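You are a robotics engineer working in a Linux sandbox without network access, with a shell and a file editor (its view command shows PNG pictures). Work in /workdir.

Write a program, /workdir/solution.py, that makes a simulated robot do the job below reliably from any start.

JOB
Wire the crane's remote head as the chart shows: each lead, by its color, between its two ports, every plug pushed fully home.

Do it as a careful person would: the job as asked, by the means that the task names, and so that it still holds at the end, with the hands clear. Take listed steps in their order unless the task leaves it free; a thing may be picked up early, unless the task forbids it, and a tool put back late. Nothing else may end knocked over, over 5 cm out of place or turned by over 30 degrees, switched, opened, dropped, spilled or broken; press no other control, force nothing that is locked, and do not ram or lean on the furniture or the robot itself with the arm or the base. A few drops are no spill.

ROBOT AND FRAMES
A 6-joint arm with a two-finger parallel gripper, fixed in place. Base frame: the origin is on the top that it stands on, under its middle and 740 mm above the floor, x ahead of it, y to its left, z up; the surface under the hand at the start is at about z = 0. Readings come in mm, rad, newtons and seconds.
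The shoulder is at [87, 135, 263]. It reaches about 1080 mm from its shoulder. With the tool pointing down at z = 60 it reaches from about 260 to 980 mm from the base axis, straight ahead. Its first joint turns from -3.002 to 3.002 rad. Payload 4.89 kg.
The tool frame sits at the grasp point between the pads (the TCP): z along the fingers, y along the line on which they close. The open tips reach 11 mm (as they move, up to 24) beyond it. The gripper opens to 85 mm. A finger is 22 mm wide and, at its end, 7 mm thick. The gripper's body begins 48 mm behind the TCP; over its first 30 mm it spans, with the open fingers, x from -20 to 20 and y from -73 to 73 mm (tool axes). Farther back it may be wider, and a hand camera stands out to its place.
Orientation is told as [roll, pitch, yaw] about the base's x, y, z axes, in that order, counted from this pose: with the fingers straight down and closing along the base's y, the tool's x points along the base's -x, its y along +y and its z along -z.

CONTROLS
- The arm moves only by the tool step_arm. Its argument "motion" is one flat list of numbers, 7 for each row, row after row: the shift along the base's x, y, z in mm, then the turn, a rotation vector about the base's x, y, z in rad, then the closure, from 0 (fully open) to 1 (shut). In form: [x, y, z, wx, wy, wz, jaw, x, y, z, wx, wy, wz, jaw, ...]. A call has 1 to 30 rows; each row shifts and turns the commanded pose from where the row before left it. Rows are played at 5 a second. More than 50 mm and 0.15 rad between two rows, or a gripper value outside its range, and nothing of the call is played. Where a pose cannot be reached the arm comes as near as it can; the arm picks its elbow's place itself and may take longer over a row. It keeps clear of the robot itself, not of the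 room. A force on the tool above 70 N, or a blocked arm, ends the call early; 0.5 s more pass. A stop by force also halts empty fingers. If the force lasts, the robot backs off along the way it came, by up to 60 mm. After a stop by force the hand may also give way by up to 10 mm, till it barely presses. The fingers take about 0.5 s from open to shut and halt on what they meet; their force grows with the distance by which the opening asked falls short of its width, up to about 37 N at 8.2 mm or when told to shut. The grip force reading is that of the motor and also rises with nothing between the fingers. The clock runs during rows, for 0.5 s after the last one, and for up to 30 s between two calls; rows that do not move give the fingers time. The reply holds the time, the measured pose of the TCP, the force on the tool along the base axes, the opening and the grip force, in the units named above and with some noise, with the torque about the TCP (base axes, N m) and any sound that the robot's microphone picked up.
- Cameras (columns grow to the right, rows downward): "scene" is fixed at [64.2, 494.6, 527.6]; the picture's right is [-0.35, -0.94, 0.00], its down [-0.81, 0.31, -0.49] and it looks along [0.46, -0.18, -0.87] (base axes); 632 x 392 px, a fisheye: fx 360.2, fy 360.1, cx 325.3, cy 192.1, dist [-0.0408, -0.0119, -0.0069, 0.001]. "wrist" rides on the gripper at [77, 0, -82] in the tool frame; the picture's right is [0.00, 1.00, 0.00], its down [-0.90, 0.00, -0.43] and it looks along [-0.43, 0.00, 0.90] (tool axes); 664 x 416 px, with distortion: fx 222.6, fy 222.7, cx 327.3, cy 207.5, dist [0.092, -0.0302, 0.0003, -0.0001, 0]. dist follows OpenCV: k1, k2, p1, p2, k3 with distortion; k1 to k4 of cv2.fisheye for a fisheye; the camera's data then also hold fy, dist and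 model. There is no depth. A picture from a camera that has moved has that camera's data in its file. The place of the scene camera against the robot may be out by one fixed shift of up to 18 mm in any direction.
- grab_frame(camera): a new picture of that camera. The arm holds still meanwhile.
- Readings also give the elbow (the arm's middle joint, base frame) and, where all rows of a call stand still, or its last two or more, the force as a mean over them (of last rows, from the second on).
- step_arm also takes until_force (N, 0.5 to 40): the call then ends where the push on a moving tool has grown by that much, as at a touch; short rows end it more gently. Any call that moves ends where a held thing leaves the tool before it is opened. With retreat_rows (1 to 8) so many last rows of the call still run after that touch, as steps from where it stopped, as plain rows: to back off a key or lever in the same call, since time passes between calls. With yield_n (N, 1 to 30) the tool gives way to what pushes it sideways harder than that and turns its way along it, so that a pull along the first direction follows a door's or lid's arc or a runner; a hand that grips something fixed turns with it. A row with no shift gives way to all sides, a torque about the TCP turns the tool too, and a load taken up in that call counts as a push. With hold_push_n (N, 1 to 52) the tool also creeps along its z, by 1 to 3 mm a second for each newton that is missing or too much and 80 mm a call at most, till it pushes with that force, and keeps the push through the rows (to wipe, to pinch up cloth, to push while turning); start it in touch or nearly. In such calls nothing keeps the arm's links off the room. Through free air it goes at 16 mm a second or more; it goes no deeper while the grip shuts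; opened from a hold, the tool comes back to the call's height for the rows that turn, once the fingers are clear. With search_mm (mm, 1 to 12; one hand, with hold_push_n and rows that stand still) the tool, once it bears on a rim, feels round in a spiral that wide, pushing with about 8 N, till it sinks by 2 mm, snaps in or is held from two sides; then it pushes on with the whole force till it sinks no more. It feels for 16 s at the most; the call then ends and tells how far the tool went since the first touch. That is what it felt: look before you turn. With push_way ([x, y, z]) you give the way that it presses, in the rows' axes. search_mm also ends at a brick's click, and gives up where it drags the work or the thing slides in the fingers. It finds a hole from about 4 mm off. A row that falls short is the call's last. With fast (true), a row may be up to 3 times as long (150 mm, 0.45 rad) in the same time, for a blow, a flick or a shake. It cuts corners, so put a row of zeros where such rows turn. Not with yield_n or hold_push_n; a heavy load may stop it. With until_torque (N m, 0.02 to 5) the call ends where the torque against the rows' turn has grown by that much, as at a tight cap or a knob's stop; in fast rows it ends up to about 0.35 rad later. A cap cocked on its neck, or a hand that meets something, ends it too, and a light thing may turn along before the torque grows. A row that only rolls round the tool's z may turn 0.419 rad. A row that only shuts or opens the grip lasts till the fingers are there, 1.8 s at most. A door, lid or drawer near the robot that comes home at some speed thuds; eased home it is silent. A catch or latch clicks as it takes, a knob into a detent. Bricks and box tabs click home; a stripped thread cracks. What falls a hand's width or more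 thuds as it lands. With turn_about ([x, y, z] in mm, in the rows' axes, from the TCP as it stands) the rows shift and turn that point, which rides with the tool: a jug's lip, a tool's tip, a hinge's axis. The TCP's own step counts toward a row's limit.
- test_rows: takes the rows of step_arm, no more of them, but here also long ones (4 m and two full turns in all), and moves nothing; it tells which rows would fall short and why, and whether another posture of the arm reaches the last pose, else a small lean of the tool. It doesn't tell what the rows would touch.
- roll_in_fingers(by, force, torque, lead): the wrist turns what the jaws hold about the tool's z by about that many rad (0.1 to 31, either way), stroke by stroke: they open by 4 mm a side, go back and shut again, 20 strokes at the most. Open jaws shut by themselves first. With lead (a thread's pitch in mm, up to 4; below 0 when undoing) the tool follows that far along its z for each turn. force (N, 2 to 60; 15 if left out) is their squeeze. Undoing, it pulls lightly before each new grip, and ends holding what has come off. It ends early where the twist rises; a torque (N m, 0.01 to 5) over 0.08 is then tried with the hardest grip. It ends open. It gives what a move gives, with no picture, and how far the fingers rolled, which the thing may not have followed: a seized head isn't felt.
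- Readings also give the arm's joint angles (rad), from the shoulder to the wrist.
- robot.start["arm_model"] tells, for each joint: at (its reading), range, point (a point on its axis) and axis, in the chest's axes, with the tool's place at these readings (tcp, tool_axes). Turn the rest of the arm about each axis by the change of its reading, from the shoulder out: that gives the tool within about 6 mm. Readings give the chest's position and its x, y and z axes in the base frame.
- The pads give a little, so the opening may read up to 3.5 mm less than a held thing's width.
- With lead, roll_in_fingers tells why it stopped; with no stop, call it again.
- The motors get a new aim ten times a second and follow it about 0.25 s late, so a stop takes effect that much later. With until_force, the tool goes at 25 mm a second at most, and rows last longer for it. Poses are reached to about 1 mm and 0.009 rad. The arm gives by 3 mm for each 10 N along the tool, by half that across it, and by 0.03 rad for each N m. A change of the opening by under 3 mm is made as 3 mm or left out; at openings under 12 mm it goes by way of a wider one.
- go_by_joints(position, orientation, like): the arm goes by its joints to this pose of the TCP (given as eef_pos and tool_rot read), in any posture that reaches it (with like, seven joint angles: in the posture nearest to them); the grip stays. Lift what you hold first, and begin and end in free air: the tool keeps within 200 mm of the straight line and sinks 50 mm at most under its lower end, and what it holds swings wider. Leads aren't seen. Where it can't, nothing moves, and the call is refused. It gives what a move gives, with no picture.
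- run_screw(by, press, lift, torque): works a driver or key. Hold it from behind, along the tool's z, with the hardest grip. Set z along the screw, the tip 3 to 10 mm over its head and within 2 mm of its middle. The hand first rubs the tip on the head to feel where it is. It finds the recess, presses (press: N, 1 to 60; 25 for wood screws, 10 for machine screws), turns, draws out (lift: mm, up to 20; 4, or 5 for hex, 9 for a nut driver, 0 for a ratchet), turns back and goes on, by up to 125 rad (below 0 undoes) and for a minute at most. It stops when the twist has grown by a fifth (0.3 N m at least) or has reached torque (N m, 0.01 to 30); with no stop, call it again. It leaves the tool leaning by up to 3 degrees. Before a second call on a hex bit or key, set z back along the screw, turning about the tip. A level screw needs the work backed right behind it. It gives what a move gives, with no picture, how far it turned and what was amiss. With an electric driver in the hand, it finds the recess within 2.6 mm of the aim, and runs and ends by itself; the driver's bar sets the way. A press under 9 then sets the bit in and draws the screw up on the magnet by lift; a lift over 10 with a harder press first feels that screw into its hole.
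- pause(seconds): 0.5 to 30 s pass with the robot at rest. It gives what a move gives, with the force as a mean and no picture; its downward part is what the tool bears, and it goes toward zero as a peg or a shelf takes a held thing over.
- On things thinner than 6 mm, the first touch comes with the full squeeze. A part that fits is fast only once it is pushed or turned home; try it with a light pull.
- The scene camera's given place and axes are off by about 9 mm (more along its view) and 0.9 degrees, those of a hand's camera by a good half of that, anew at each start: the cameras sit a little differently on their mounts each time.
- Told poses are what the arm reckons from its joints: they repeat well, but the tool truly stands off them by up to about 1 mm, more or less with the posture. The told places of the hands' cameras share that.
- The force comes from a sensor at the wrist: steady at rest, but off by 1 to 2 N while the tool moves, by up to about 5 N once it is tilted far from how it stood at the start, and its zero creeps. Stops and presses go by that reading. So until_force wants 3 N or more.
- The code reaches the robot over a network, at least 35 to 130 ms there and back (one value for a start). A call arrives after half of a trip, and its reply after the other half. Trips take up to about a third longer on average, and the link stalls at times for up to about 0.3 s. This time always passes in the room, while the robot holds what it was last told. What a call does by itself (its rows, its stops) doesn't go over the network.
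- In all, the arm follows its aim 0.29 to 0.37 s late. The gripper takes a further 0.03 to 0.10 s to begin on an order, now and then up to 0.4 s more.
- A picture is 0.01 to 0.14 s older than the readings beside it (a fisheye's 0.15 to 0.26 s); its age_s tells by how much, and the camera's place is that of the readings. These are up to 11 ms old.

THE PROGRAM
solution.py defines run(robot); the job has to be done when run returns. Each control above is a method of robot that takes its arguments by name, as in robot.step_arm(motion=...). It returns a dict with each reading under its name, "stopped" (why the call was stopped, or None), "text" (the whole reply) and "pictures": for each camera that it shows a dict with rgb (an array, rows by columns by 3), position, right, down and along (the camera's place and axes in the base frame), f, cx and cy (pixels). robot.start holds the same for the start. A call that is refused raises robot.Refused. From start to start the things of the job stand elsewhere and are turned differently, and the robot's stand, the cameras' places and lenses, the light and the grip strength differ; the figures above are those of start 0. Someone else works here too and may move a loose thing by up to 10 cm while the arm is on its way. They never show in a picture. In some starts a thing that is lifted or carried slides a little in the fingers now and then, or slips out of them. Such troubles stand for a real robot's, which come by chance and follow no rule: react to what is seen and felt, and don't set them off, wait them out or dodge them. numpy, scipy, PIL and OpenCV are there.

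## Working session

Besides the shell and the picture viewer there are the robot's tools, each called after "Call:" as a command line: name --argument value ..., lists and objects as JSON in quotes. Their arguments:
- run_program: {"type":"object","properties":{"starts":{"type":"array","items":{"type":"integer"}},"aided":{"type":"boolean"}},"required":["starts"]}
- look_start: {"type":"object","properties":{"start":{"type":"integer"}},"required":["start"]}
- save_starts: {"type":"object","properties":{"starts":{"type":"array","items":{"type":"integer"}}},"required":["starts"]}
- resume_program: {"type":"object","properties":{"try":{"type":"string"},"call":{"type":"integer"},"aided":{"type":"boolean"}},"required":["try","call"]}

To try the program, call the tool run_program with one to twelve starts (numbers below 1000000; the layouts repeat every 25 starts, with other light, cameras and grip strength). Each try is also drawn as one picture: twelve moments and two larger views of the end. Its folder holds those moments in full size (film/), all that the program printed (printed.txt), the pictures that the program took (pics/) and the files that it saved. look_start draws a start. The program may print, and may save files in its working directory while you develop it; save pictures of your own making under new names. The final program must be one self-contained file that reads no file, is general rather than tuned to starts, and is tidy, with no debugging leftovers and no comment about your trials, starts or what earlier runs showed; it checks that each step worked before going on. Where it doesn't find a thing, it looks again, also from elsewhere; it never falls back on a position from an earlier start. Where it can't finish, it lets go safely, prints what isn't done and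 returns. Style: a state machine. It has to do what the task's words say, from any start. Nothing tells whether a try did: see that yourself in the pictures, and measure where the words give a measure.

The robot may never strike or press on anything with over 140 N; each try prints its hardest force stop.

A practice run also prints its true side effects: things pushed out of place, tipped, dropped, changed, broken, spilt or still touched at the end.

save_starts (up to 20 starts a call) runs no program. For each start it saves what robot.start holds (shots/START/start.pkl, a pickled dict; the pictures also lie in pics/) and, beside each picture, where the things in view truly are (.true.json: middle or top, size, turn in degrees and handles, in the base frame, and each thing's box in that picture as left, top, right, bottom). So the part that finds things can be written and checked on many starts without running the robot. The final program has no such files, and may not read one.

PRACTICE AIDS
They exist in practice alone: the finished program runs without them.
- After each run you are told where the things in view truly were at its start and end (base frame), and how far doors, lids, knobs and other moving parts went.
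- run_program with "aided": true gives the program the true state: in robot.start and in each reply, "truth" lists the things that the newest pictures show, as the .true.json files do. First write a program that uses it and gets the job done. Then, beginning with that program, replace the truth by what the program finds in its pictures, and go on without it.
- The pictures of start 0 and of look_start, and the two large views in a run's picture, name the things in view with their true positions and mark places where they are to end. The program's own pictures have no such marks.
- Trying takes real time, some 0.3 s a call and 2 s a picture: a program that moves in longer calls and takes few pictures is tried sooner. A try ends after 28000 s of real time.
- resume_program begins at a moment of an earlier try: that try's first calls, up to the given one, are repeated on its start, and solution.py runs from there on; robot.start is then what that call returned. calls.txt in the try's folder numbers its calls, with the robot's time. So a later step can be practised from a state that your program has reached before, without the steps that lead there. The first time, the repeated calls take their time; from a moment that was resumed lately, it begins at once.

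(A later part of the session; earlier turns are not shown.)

Call:
run_program --starts '[370,371,372,373,375,377,378,379,380,381,392,393]'

```text
start 370: the program ran to its end; ended at 879 s after 555 calls; force stops 0; side effects: none; picture: runs/069_start370/film.png
truly, at the start (base frame, mm): red lead middle [682.0, 269.0, 5.0]; red plug middle [587.0, 322.0, 7.0], turned 65.0 degrees; red plug middle [565.0, 275.0, 7.0], turned 65.0 degrees; green lead middle [816.0, 358.0, 3.0]; green plug middle [704.0, 427.0, 7.0], turned 70.0 degrees; green plug middle [686.0, 379.0, 7.0], turned 70.0 degrees; blue lead middle [330.0, 379.0, 4.0]; blue plug middle [444.0, 436.0, 7.0], turned -83.0 degrees; blue plug middle [465.0, 387.0, 7.0], turned -79.0 degrees; white lead middle [372.0, 352.0, 3.0]; white plug middle [486.0, 333.0, 7.0], turned -113.0 degrees; white plug middle [465.0, 285.0, 7.0], turned -113.0 degrees
truly, at the end (base frame, mm): red lead middle [740.0, 348.0, 21.0]; red plug middle [700.0, 241.0, 39.0], turned 180.0 degrees; red plug middle [805.0, 241.0, 40.0], turned -180.0 degrees; green lead middle [563.0, 362.0, 25.0]; green plug middle [640.0, 239.0, 40.0], turned 0.0 degrees; green plug middle [485.0, 239.0, 40.0], turned 0.0 degrees; blue lead middle [502.0, 362.0, 21.0]; blue plug middle [580.0, 239.0, 40.0], turned -180.0 degrees; blue plug middle [425.0, 239.0, 40.0], turned 180.0 degrees; white lead middle [307.0, 349.0, 22.0]; white plug middle [365.0, 241.0, 40.0], turned -180.0 degrees; white plug middle [250.0, 241.0, 40.0], turned 180.0 degrees
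All eight plugs are home.

start 371: the program ran to its end; ended at 836 s after 500 calls; force stops 0; side effects: none; picture: runs/069_start371/film.png
truly, at the start (base frame, mm): red lead middle [766.0, 287.0, 3.0]; red plug middle [664.0, 335.0, 7.0], turned 75.0 degrees; red plug middle [650.0, 285.0, 7.0], turned 75.0 degrees; green lead middle [691.0, 365.0, 3.0]; green plug middle [586.0, 436.0, 7.0], turned 59.0 degrees; green plug middle [559.0, 391.0, 7.0], turned 59.0 degrees; blue lead middle [291.0, 346.0, 4.0]; blue plug middle [374.0, 446.0, 7.0], turned -55.0 degrees; blue plug middle [409.0, 407.0, 7.0], turned -50.0 degrees; white lead middle [264.0, 309.0, 6.0]; white plug middle [378.0, 339.0, 7.0], turned -84.0 degrees; white plug middle [373.0, 286.0, 7.0], turned -86.0 degrees; wiring chart middle [520.0, -18.0, 183.0], turned -180.0 degrees
truly, at the end (base frame, mm): red lead middle [748.0, 350.0, 22.0]; red plug middle [700.0, 242.0, 40.0], turned -180.0 degrees; red plug middle [805.0, 242.0, 40.0], turned -180.0 degrees; green lead middle [556.0, 362.0, 19.0]; green plug middle [485.0, 240.0, 40.0], turned 180.0 degrees; green plug middle [640.0, 240.0, 40.0], turned -180.0 degrees; blue lead middle [493.0, 361.0, 20.0]; blue plug middle [580.0, 240.0, 40.0], turned -180.0 degrees; blue plug middle [425.0, 240.0, 40.0], turned -180.0 degrees; white lead middle [326.0, 335.0, 36.0]; white plug middle [250.0, 242.0, 40.0], turned 180.0 degrees; white plug middle [365.0, 242.0, 40.0], turned -180.0 degrees
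All eight plugs are home.

start 372: the program ran to its end; ended at 973 s after 532 calls; force stops 0; side effects: none; picture: runs/069_start372/film.png
truly, at the start (base frame, mm): red lead middle [363.0, -764.0, 3.0]; red plug middle [344.0, -647.0, 7.0], turned 36.0 degrees; red plug middle [302.0, -678.0, 7.0], turned 36.0 degrees; green lead middle [421.0, -855.0, 3.0]; green plug middle [466.0, -731.0, 7.0], turned -9.0 degrees; green plug middle [415.0, -723.0, 7.0], turned -9.0 degrees; blue lead middle [401.0, -346.0, 4.0]; blue plug middle [404.0, -478.0, 7.0], turned 170.0 degrees; blue plug middle [353.0, -469.0, 7.0], turned 168.0 degrees; white lead middle [366.0, -458.0, 3.0]; white plug middle [383.0, -572.0, 7.0], turned 175.0 degrees; white plug middle [332.0, -568.0, 7.0], turned 175.0 degrees; wiring chart middle [-18.0, -586.0, 183.0], turned 89.0 degrees
truly, at the end (base frame, mm): red lead middle [347.0, -820.0, 22.0]; red plug middle [241.0, -750.0, 40.0], turned 90.0 degrees; red plug middle [241.0, -855.0, 40.0], turned 90.0 degrees; green lead middle [361.0, -611.0, 19.0]; green plug middle [239.0, -535.0, 40.0], turned 90.0 degrees; green plug middle [239.0, -690.0, 40.0], turned 90.0 degrees; blue lead middle [362.0, -552.0, 22.0]; blue plug middle [239.0, -475.0, 40.0], turned -90.0 degrees; blue plug middle [239.0, -630.0, 40.0], turned -90.0 degrees; white lead middle [348.0, -357.0, 22.0]; white plug middle [241.0, -415.0, 40.0], turned 90.0 degrees; white plug middle [241.0, -300.0, 40.0], turned 90.0 degrees
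All eight plugs are home.

start 373: the program ran to its end; ended at 672 s after 453 calls; force stops 0; side effects: none; picture: runs/069_start373/film.png
truly, at the start (base frame, mm): red lead middle [394.0, -838.0, 4.0]; red plug middle [383.0, -723.0, 7.0], turned 18.0 degrees; red plug middle [333.0, -740.0, 7.0], turned 19.0 degrees; green lead middle [409.0, -764.0, 3.0]; green plug middle [406.0, -632.0, 7.0], turned 14.0 degrees; green plug middle [355.0, -646.0, 7.0], turned 9.0 degrees; blue lead middle [457.0, -489.0, 3.0]; blue plug middle [547.0, -586.0, 7.0], turned -149.0 degrees; blue plug middle [502.0, -613.0, 7.0], turned -149.0 degrees; white lead middle [320.0, -420.0, 3.0]; white plug middle [365.0, -526.0, 7.0], turned -170.0 degrees; white plug middle [314.0, -535.0, 7.0], turned -170.0 degrees
truly, at the end (base frame, mm): red lead middle [350.0, -802.0, 22.0]; red plug middle [241.0, -750.0, 40.0], turned 90.0 degrees; red plug middle [241.0, -855.0, 40.0], turned 90.0 degrees; green lead middle [361.0, -614.0, 20.0]; green plug middle [239.0, -535.0, 40.0], turned 90.0 degrees; green plug middle [239.0, -690.0, 40.0], turned 90.0 degrees; blue lead middle [362.0, -551.0, 21.0]; blue plug middle [239.0, -630.0, 40.0], turned 90.0 degrees; blue plug middle [239.0, -475.0, 40.0], turned 90.0 degrees; white lead middle [348.0, -357.0, 22.0]; white plug middle [241.0, -415.0, 40.0], turned 90.0 degrees; white plug middle [241.0, -300.0, 40.0], turned 90.0 degrees
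All eight plugs are home.

start 375: the program ran to its end; ended at 727 s after 498 calls; force stops 0; side effects: none; picture: runs/069_start375/film.png
truly, at the start (base frame, mm): red lead middle [781.0, 295.0, 3.0]; red plug middle [678.0, 346.0, 7.0], turned 77.0 degrees; red plug middle [666.0, 295.0, 7.0], turned 77.0 degrees; green lead middle [726.0, 426.0, 3.0]; green plug middle [598.0, 457.0, 7.0], turned 88.0 degrees; green plug middle [596.0, 405.0, 7.0], turned 88.0 degrees; blue lead middle [378.0, 549.0, 3.0]; blue plug middle [500.0, 499.0, 7.0], turned -124.0 degrees; blue plug middle [471.0, 456.0, 7.0], turned -124.0 degrees; white lead middle [336.0, 318.0, 3.0]; white plug middle [447.0, 347.0, 7.0], turned -89.0 degrees; white plug middle [449.0, 295.0, 7.0], turned -89.0 degrees; wiring chart middle [520.0, -18.0, 183.0], turned -180.0 degrees
truly, at the end (base frame, mm): red lead middle [752.0, 350.0, 21.0]; red plug middle [700.0, 242.0, 40.0], turned -180.0 degrees; red plug middle [805.0, 242.0, 40.0], turned -180.0 degrees; green lead middle [564.0, 362.0, 20.0]; green plug middle [485.0, 240.0, 40.0], turned 180.0 degrees; green plug middle [640.0, 240.0, 40.0], turned -180.0 degrees; blue lead middle [502.0, 362.0, 20.0]; blue plug middle [580.0, 240.0, 40.0], turned -180.0 degrees; blue plug middle [425.0, 240.0, 40.0], turned 180.0 degrees; white lead middle [307.0, 349.0, 22.0]; white plug middle [365.0, 242.0, 40.0], turned -180.0 degrees; white plug middle [250.0, 242.0, 40.0], turned -180.0 degrees
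All eight plugs are home.

start 377: the program ran to its end; ended at 750 s after 471 calls; force stops 0; side effects: none; picture: runs/069_start377/film.png
truly, at the start (base frame, mm): red lead middle [760.0, 303.0, 4.0]; red plug middle [663.0, 363.0, 7.0], turned 72.0 degrees; red plug middle [645.0, 313.0, 7.0], turned 71.0 degrees; green lead middle [649.0, 358.0, 3.0]; green plug middle [538.0, 429.0, 7.0], turned 69.0 degrees; green plug middle [520.0, 380.0, 7.0], turned 69.0 degrees; blue lead middle [312.0, 393.0, 4.0]; blue plug middle [427.0, 451.0, 7.0], turned -77.0 degrees; blue plug middle [445.0, 402.0, 7.0], turned -73.0 degrees; white lead middle [270.0, 358.0, 4.0]; white plug middle [382.0, 320.0, 7.0], turned -117.0 degrees; white plug middle [352.0, 281.0, 7.0], turned -120.0 degrees; wiring chart middle [520.0, -18.0, 183.0], turned -180.0 degrees
truly, at the end (base frame, mm): red lead middle [752.0, 350.0, 22.0]; red plug middle [700.0, 242.0, 40.0], turned 180.0 degrees; red plug middle [805.0, 242.0, 40.0], turned 180.0 degrees; green lead middle [563.0, 362.0, 20.0]; green plug middle [485.0, 240.0, 40.0], turned 180.0 degrees; green plug middle [640.0, 240.0, 40.0], turned -180.0 degrees; blue lead middle [504.0, 362.0, 20.0]; blue plug middle [580.0, 240.0, 40.0], turned -180.0 degrees; blue plug middle [425.0, 240.0, 40.0], turned 180.0 degrees; white lead middle [309.0, 348.0, 20.0]; white plug middle [365.0, 242.0, 40.0], turned -180.0 degrees; white plug middle [250.0, 242.0, 40.0], turned -180.0 degrees
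All eight plugs are home.

start 378: the program ran to its end; ended at 802 s after 533 calls; force stops 0; side effects: none; picture: runs/069_start378/film.png
truly, at the start (base frame, mm): red lead middle [757.0, -333.0, 3.0]; red plug middle [711.0, -228.0, 7.0], turned 37.0 degrees; red plug middle [669.0, -259.0, 7.0], turned 37.0 degrees; green lead middle [620.0, -215.0, 3.0]; green plug middle [559.0, -164.0, 7.0], turned 15.0 degrees; green plug middle [509.0, -177.0, 7.0], turned 15.0 degrees; blue lead middle [462.0, 38.0, 3.0]; blue plug middle [587.0, -2.0, 7.0], turned -119.0 degrees; blue plug middle [562.0, -47.0, 7.0], turned -119.0 degrees; white lead middle [552.0, -58.0, 3.0]; white plug middle [657.0, -97.0, 7.0], turned -157.0 degrees; white plug middle [609.0, -117.0, 7.0], turned -157.0 degrees; wiring chart middle [336.0, -418.0, 183.0], turned 136.0 degrees
truly, at the end (base frame, mm): red lead middle [744.0, -320.0, 22.0]; red plug middle [630.0, -360.0, 40.0], turned 135.0 degrees; red plug middle [704.0, -434.0, 40.0], turned 135.0 degrees; green lead middle [587.0, -163.0, 20.0]; green plug middle [477.0, -209.0, 40.0], turned 135.0 degrees; green plug middle [586.0, -319.0, 40.0], turned 135.0 degrees; blue lead middle [566.0, -146.0, 22.0]; blue plug middle [434.0, -167.0, 40.0], turned 135.0 degrees; blue plug middle [544.0, -276.0, 40.0], turned 135.0 degrees; white lead middle [394.0, 6.0, 23.0]; white plug middle [394.0, -123.0, 40.0], turned 134.0 degrees; white plug middle [312.0, -42.0, 40.0], turned 135.0 degrees
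All eight plugs are home.

start 379: the program ran to its end; ended at 812 s after 537 calls; force stops 0; side effects: none; picture: runs/069_start379/film.png
truly, at the start (base frame, mm): red lead middle [827.0, 310.0, 3.0]; red plug middle [735.0, 379.0, 7.0], turned 66.0 degrees; red plug middle [714.0, 331.0, 7.0], turned 66.0 degrees; green lead middle [711.0, 384.0, 3.0]; green plug middle [582.0, 410.0, 7.0], turned 90.0 degrees; green plug middle [582.0, 358.0, 7.0], turned 90.0 degrees; blue lead middle [261.0, 356.0, 3.0]; blue plug middle [389.0, 387.0, 7.0], turned -88.0 degrees; blue plug middle [391.0, 335.0, 7.0], turned -88.0 degrees; white lead middle [400.0, 334.0, 3.0]; white plug middle [514.0, 349.0, 7.0], turned -96.0 degrees; white plug middle [509.0, 298.0, 7.0], turned -95.0 degrees; wiring chart middle [541.0, -20.0, 183.0], turned 180.0 degrees
truly, at the end (base frame, mm): red lead middle [752.0, 350.0, 22.0]; green lead middle [566.0, 362.0, 20.0]; green plug middle [485.0, 240.0, 40.0], turned -180.0 degrees; green plug middle [640.0, 239.0, 40.0], turned -180.0 degrees; blue lead middle [502.0, 362.0, 24.0]; blue plug middle [425.0, 240.0, 40.0], turned 0.0 degrees; blue plug middle [580.0, 240.0, 40.0], turned 0.0 degrees; white lead middle [308.0, 349.0, 22.0]; white plug middle [365.0, 241.0, 40.0], turned -180.0 degrees; white plug middle [250.0, 242.0, 40.0], turned 179.0 degrees
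All eight plugs are home.

start 380: the program ran to its end; ended at 725 s after 478 calls; force stops 0; side effects: none; picture: runs/069_start380/film.png
truly, at the start (base frame, mm): red lead middle [679.0, 344.0, 4.0]; red plug middle [563.0, 357.0, 7.0], turned 95.0 degrees; red plug middle [571.0, 306.0, 7.0], turned 96.0 degrees; green lead middle [671.0, 359.0, 4.0]; green plug middle [581.0, 452.0, 7.0], turned 61.0 degrees; green plug middle [549.0, 409.0, 7.0], turned 53.0 degrees; blue lead middle [252.0, 334.0, 3.0]; blue plug middle [341.0, 430.0, 7.0], turned -54.0 degrees; blue plug middle [371.0, 388.0, 7.0], turned -54.0 degrees; white lead middle [347.0, 342.0, 4.0]; white plug middle [462.0, 363.0, 7.0], turned -98.0 degrees; white plug middle [455.0, 312.0, 7.0], turned -98.0 degrees; wiring chart middle [520.0, -19.0, 183.0], turned 180.0 degrees
truly, at the end (base frame, mm): red lead middle [752.0, 350.0, 22.0]; green lead middle [563.0, 362.0, 19.0]; green plug middle [485.0, 239.0, 40.0], turned -180.0 degrees; green plug middle [640.0, 239.0, 40.0], turned -180.0 degrees; blue lead middle [533.0, 337.0, 32.0]; blue plug middle [425.0, 239.0, 40.0], turned 180.0 degrees; blue plug middle [580.0, 239.0, 40.0], turned 180.0 degrees; white lead middle [302.0, 349.0, 21.0]; white plug middle [365.0, 241.0, 40.0], turned -180.0 degrees; white plug middle [250.0, 242.0, 40.0], turned 180.0 degrees
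All eight plugs are home.

start 381: the program ran to its end; ended at 1382 s after 944 calls; force stops 0; side effects: none; picture: runs/069_start381/film.png
truly, at the start (base frame, mm): red lead middle [823.0, -366.0, 3.0]; red plug middle [720.0, -315.0, 7.0], turned 77.0 degrees; red plug middle [708.0, -365.0, 7.0], turned 77.0 degrees; green lead middle [603.0, -272.0, 3.0]; green plug middle [565.0, -152.0, 7.0], turned 20.0 degrees; green plug middle [516.0, -170.0, 7.0], turned 20.0 degrees; blue lead middle [547.0, 113.0, 3.0]; blue plug middle [612.0, -1.0, 7.0], turned -162.0 degrees; blue plug middle [563.0, -17.0, 7.0], turned -162.0 degrees; white lead middle [411.0, 11.0, 3.0]; white plug middle [507.0, -53.0, 7.0], turned -137.0 degrees; white plug middle [469.0, -88.0, 7.0], turned -137.0 degrees; wiring chart middle [319.0, -416.0, 183.0], turned 135.0 degrees
truly, at the end (base frame, mm): red lead middle [743.0, -320.0, 19.0]; red plug middle [630.0, -360.0, 40.0], turned 135.0 degrees; red plug middle [705.0, -434.0, 39.0], turned 135.0 degrees; green lead middle [615.0, -175.0, 18.0]; green plug middle [477.0, -209.0, 40.0], turned 135.0 degrees; green plug middle [586.0, -319.0, 40.0], turned 135.0 degrees; blue lead middle [575.0, -134.0, 21.0]; blue plug middle [544.0, -276.0, 40.0], turned 135.0 degrees; blue plug middle [434.0, -166.0, 40.0], turned 135.0 degrees; white lead middle [456.0, 92.0, 3.0]; white plug middle [505.0, -47.0, 7.0], turned -168.0 degrees; white plug middle [317.0, 63.0, 7.0], turned 120.0 degrees; wiring chart middle [319.0, -416.0, 183.0], turned 135.0 degrees
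Not done: white plug in head VIDEO, white plug in monitor VIDEO

start 392: the program ran to its end; ended at 886 s after 561 calls; force stops 0; side effects: none; picture: runs/069_start392/film.png
truly, at the start (base frame, mm): red lead middle [288.0, -849.0, 3.0]; red plug middle [344.0, -749.0, 7.0], turned -18.0 degrees; red plug middle [295.0, -734.0, 7.0], turned -18.0 degrees; green lead middle [430.0, -826.0, 3.0]; green plug middle [464.0, -699.0, 7.0], turned -4.0 degrees; green plug middle [412.0, -696.0, 7.0], turned -4.0 degrees; blue lead middle [414.0, -367.0, 3.0]; blue plug middle [495.0, -471.0, 7.0], turned -154.0 degrees; blue plug middle [448.0, -494.0, 7.0], turned -154.0 degrees; white lead middle [401.0, -463.0, 4.0]; white plug middle [413.0, -577.0, 7.0], turned 172.0 degrees; white plug middle [361.0, -570.0, 7.0], turned 172.0 degrees; wiring chart middle [-19.0, -570.0, 183.0], turned 90.0 degrees
truly, at the end (base frame, mm): red lead middle [350.0, -801.0, 22.0]; green lead middle [362.0, -614.0, 20.0]; green plug middle [239.0, -535.0, 40.0], turned 90.0 degrees; green plug middle [239.0, -690.0, 40.0], turned 90.0 degrees; blue lead middle [362.0, -549.0, 26.0]; blue plug middle [240.0, -475.0, 40.0], turned -90.0 degrees; blue plug middle [239.0, -630.0, 40.0], turned -90.0 degrees; white lead middle [349.0, -359.0, 22.0]; white plug middle [241.0, -415.0, 40.0], turned 90.0 degrees; white plug middle [241.0, -300.0, 40.0], turned 90.0 degrees
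All eight plugs are home.

start 393: the program ran to its end; ended at 713 s after 486 calls; force stops 0; side effects: none; picture: runs/069_start393/film.png
truly, at the start (base frame, mm): red lead middle [787.0, -411.0, 3.0]; red plug middle [708.0, -327.0, 7.0], turned 56.0 degrees; red plug middle [679.0, -370.0, 7.0], turned 56.0 degrees; green lead middle [846.0, -284.0, 3.0]; green plug middle [784.0, -167.0, 7.0], turned 39.0 degrees; green plug middle [744.0, -200.0, 7.0], turned 39.0 degrees; blue lead middle [668.0, 53.0, 3.0]; blue plug middle [722.0, -67.0, 7.0], turned -167.0 degrees; blue plug middle [672.0, -79.0, 7.0], turned -167.0 degrees; white lead middle [508.0, -57.0, 3.0]; white plug middle [616.0, -96.0, 7.0], turned -123.0 degrees; white plug middle [588.0, -140.0, 7.0], turned -123.0 degrees; wiring chart middle [312.0, -414.0, 183.0], turned 135.0 degrees
truly, at the end (base frame, mm): red lead middle [745.0, -321.0, 22.0]; red plug middle [630.0, -360.0, 40.0], turned 135.0 degrees; green lead middle [620.0, -179.0, 20.0]; green plug middle [477.0, -209.0, 40.0], turned 135.0 degrees; green plug middle [587.0, -319.0, 40.0], turned 135.0 degrees; blue lead middle [576.0, -134.0, 21.0]; blue plug middle [544.0, -276.0, 40.0], turned 135.0 degrees; blue plug middle [435.0, -167.0, 40.0], turned 135.0 degrees; white lead middle [429.0, -6.0, 21.0]; white plug middle [394.0, -123.0, 40.0], turned 135.0 degrees; white plug middle [312.0, -41.0, 40.0], turned 135.0 degrees
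All eight plugs are home.
```

```bash
cd /workdir && cat runs/069_start381/printed.txt | tail -30; wc -l runs/069_start381/calls.txt; ls runs/069_start381/pics | wc -l; cat tmp/seq.py; cat tmp/lg.py; cat tmp/mkres.py; cat tmp/mkcal.py
```

```text
Not done: white plug in head VIDEO, white plug in monitor VIDEO
944 runs/069_start381/calls.txt
532
"""seq.py RUN : lists the pictures of a clean run by pose; seq.py RUN p i,j : shows them; seq.py RUN t i,j : top mosaics"""
import sys; sys.path.insert(0,'/workdir')
from tmp.rp import *
d='/workdir/runs/'+sys.argv[1]; P=load(d); o,a,m=pickle.load(open(d+'/cal.pkl','rb')); rig=Rig(o,a)
V=[view(p,m) for p in P]
calls=[l.split() for l in open(d+'/calls.txt')]; G=[(int(c[0]),float(c[1])) for c in calls if c[-1]=='grab_frame']
def kind(v):
    u,w,z=rig.local(v.place)
    return 'S' if 240<z<300 else 'P' if 190<z<=240 and w<90 else 'c' if z>150 else 'g'
if len(sys.argv)==2:
    s='';last=''
    for i,v in enumerate(V[16:],16):
        k=kind(v); u,w,z=rig.local(v.place); t=rig.local(v.tcp)
        if k!=last: s+=('\n' if k=='S' else ' ')+'%s%d'%(k,i)+('[%d]'%G[i][0] if k=='S' else '(%.0f,%.0f)'%tuple(t[:2]))
        else: s+='.'
        last=k
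    print(s)
elif sys.argv[2] in 'pm':
    ims=[]
    for i in map(int,sys.argv[3].split(',')):
        ims.append(label(V[i].rgb,i))
        if sys.argv[2]=='m': S=Survey(V[i],rig); ims.append(showmaps({c:S.map(c) for c in COLOURS},S.table))
    sc=0.75 if len(ims)>9 else 1
    grid([cv2.resize(np.uint8(np.clip(i,0,255)),None,fx=sc,fy=sc,interpolation=cv2.INTER_AREA) for i in ims],4 if sc<1 else (2 if len(ims) in(2,4) else 3))
else:
    ims=[]
    for i0 in map(int,sys.argv[3].split(',')):
        ii=[i0]
        while ii[-1]+1<len(V) and kind(V[ii[-1]+1])=='S' and len(ii)<9: ii.append(ii[-1]+1)
        X=[V[i] for i in ii]; c=1.8
        u,v=np.meshgrid(np.arange(-520,260,c),np.arange(440,-10,-c)); g=rig.point(u,v,4)
        W=[sample(x.clear(),x.project(g))/np.linalg.norm(g-x.place,axis=-1)**2 for x in X]; I=np.array([sample(x.rgb,x.project(g)) for x in X])
        im=np.take_along_axis(I,np.argmax(W,0)[None,...,None],0)[0].copy(); im=np.uint8(255*(im/255.)**1.4)
        ims.append(label(im,i0))
    grid(ims,min(4,len(ims)))
import sys,re,glob
d=glob.glob('/workdir/runs/'+sys.argv[1])[0]; lo=int(sys.argv[2]) if len(sys.argv)>2 else 0; hi=int(sys.argv[3]) if len(sys.argv)>3 else 9999; line=''
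for l in open(d+'/log.txt'):
    l=re.sub(r' *cpu[\d.]+','',l.rstrip())
    m=re.match(r'\[(\d+)\|(\d+)\] (\w+) -> (\w+) ?(.*)',l)
    if not m: continue
    c=int(m.group(1)); s,n,x=m.group(3,4,5); x=x.strip()
    if not lo<=c<=hi or s in('CHOOSE','FIND_DEVICES','MEASURE_PORTS'): continue
    if s=='SURVEY': print(line); line='[%s|%s]'%m.group(1,2)+(' '+x+' ::' if len(sys.argv)>4 else '')
    elif s in('INSPECT','FIND_CABLE'): line+=' #%s '%m.group(2)+x
    elif s=='GRASP': line+=' G'+x+('' if n!='SURVEY' else ' MISS')
    elif s=='CARRY': line+=' C'+x+('' if n=='INSERT' else ' STOP')
    elif s=='INSERT': line+=' I '+x
    elif s=='CHECK_PORT': line+=' ok '+x
    else: line+=' '+s+' '+x
print(line)
import sys
run,call,seated,steps=sys.argv[1],int(sys.argv[2]),sys.argv[3],int(sys.argv[4]); state=sys.argv[5] if len(sys.argv)>5 else 'SURVEY'
open('/workdir/solution.py','w').write('''import sys; sys.path.insert(0,"/workdir")
from dev.drive import *
def run(robot):
    drive(robot,resume=(%r,%d),state=%r,maxsteps=%d,seated=%r)
'''%(run,call,state,steps,seated))
import sys; sys.path.insert(0,'/workdir')
from tmp.rp import *
for r in sys.argv[1:]:
    d='/workdir/runs/'+r; P=load(d); rig,m=calib(P); pickle.dump((rig.origin,rig.angle,m),open(d+'/cal.pkl','wb')); print(r,rig,m.round(3))
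```

View /workdir/runs/069_start381/film.png

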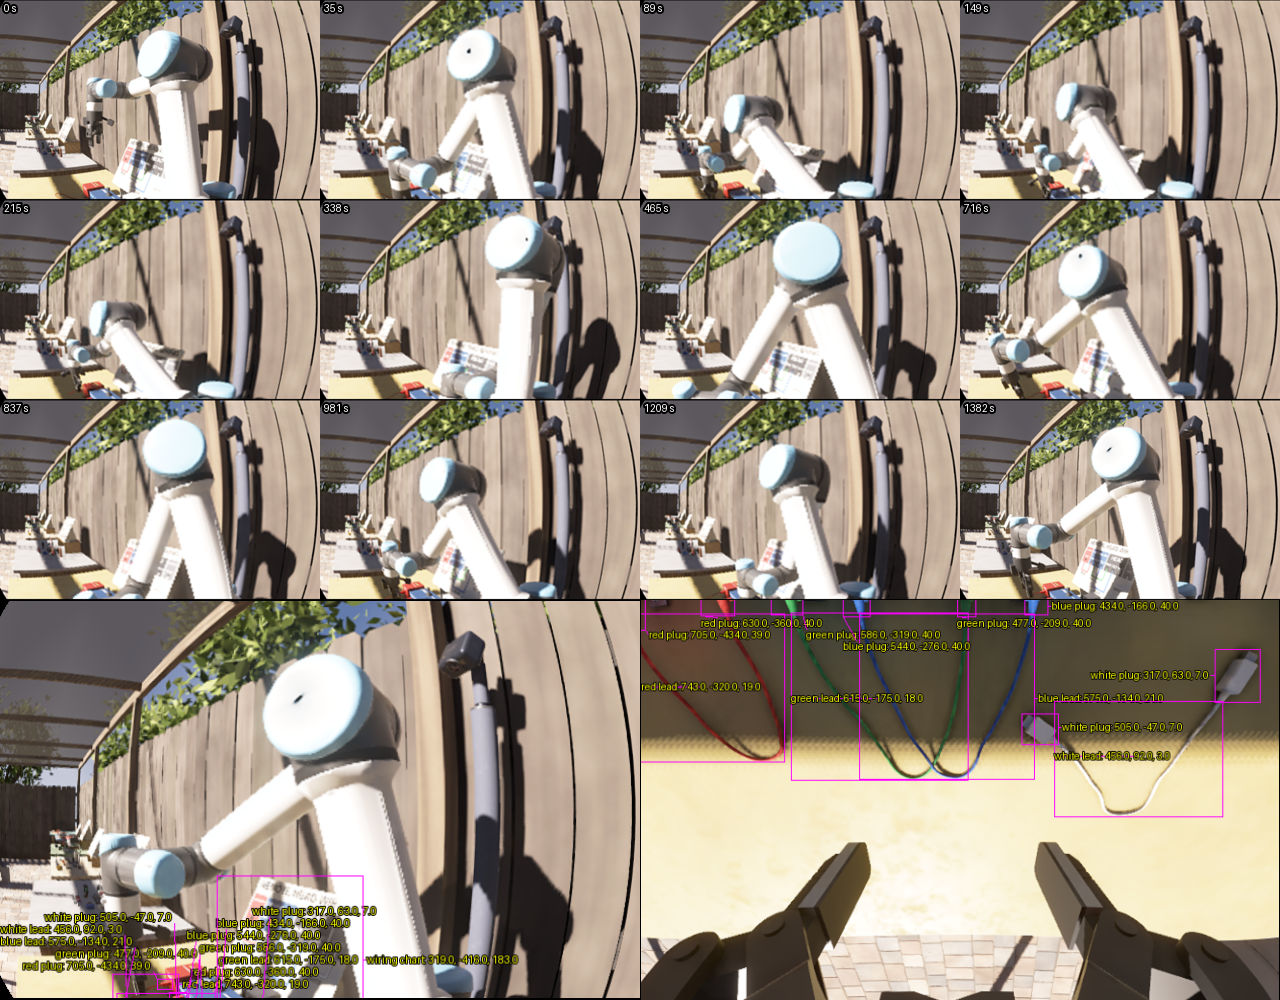

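```bash
cd /workdir && python tmp/mkcal.py 069_start381 && python tmp/seq.py 069_start381
```

```text
069_start381 Rig(origin=array([ 5.79411898e+02, -3.24749471e+02, -1.70070997e-01]), angle=np.float64(-0.784926680341668)) [-3.570e+00  2.356e+00  4.822e+00  2.000e-03 -5.000e-03  2.000e-03]

S16[35].. c19(165,174) P20(87,-2) c21(20,73). P23(59,43) c24(-7,119). g26(100,111) P27(-11,78)
S28[89]... c32(-161,408).. g35(-78,342) P36(95,78)
S37[131].. c40(-314,171). P42(-170,54) c43(-248,89) g44(-254,92)
S45[162].. c48(-373,222)... g52(-439,105)
S53[183].. c56(-375,225)....
S61[206].. c64(-372,223)....
S69[229].. c72(-372,222)... g76(-440,98)
S77[249].. c80(-372,223)..... g86(-438,102)
S87[278].. c90(-374,223)....
S95[302].. c98(-375,223)....
S103[326].. c106(-373,222)... g110(-445,98)
S111[349].. c114(-373,223)... g118(-444,97)
S119[372].. c122(-374,222)....
S127[397].. c130(-373,222)....
S135[422].. c138(-375,222)... g142(-454,97)
S143[450].. c146(-374,222)... g150(-450,103)
S151[474].. c154(-376,222)... g158(-451,97)
S159[497].. c162(-375,221)....
S167[522].. c170(-374,223)....
S175[547].. c178(-375,223)... g182(-451,103)
S183[575].. c186(-375,222)... g190(-453,98)
S191[598].. c194(-375,222)... g198(-451,97)
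S199[621].. c202(-78,111). P204(-97,43) c205(-146,63) g206(-143,62)
S207[665].. c210(-9,184)... P214(-93,18) c215(-169,85)..... P221(-127,32) c222(-65,86)
S223[712].. c226(9,243). P228(-42,37) c229(-137,88). g231(-33,114) P232(-69,78)
S233[755].. c236(8,253)... P240(-85,78)
S241[792].. c244(-284,315)... g248(-239,210) P249(-144,77)
S250[833].. c253(-123,346).. g256(-189,264) P257(-129,79)......
```

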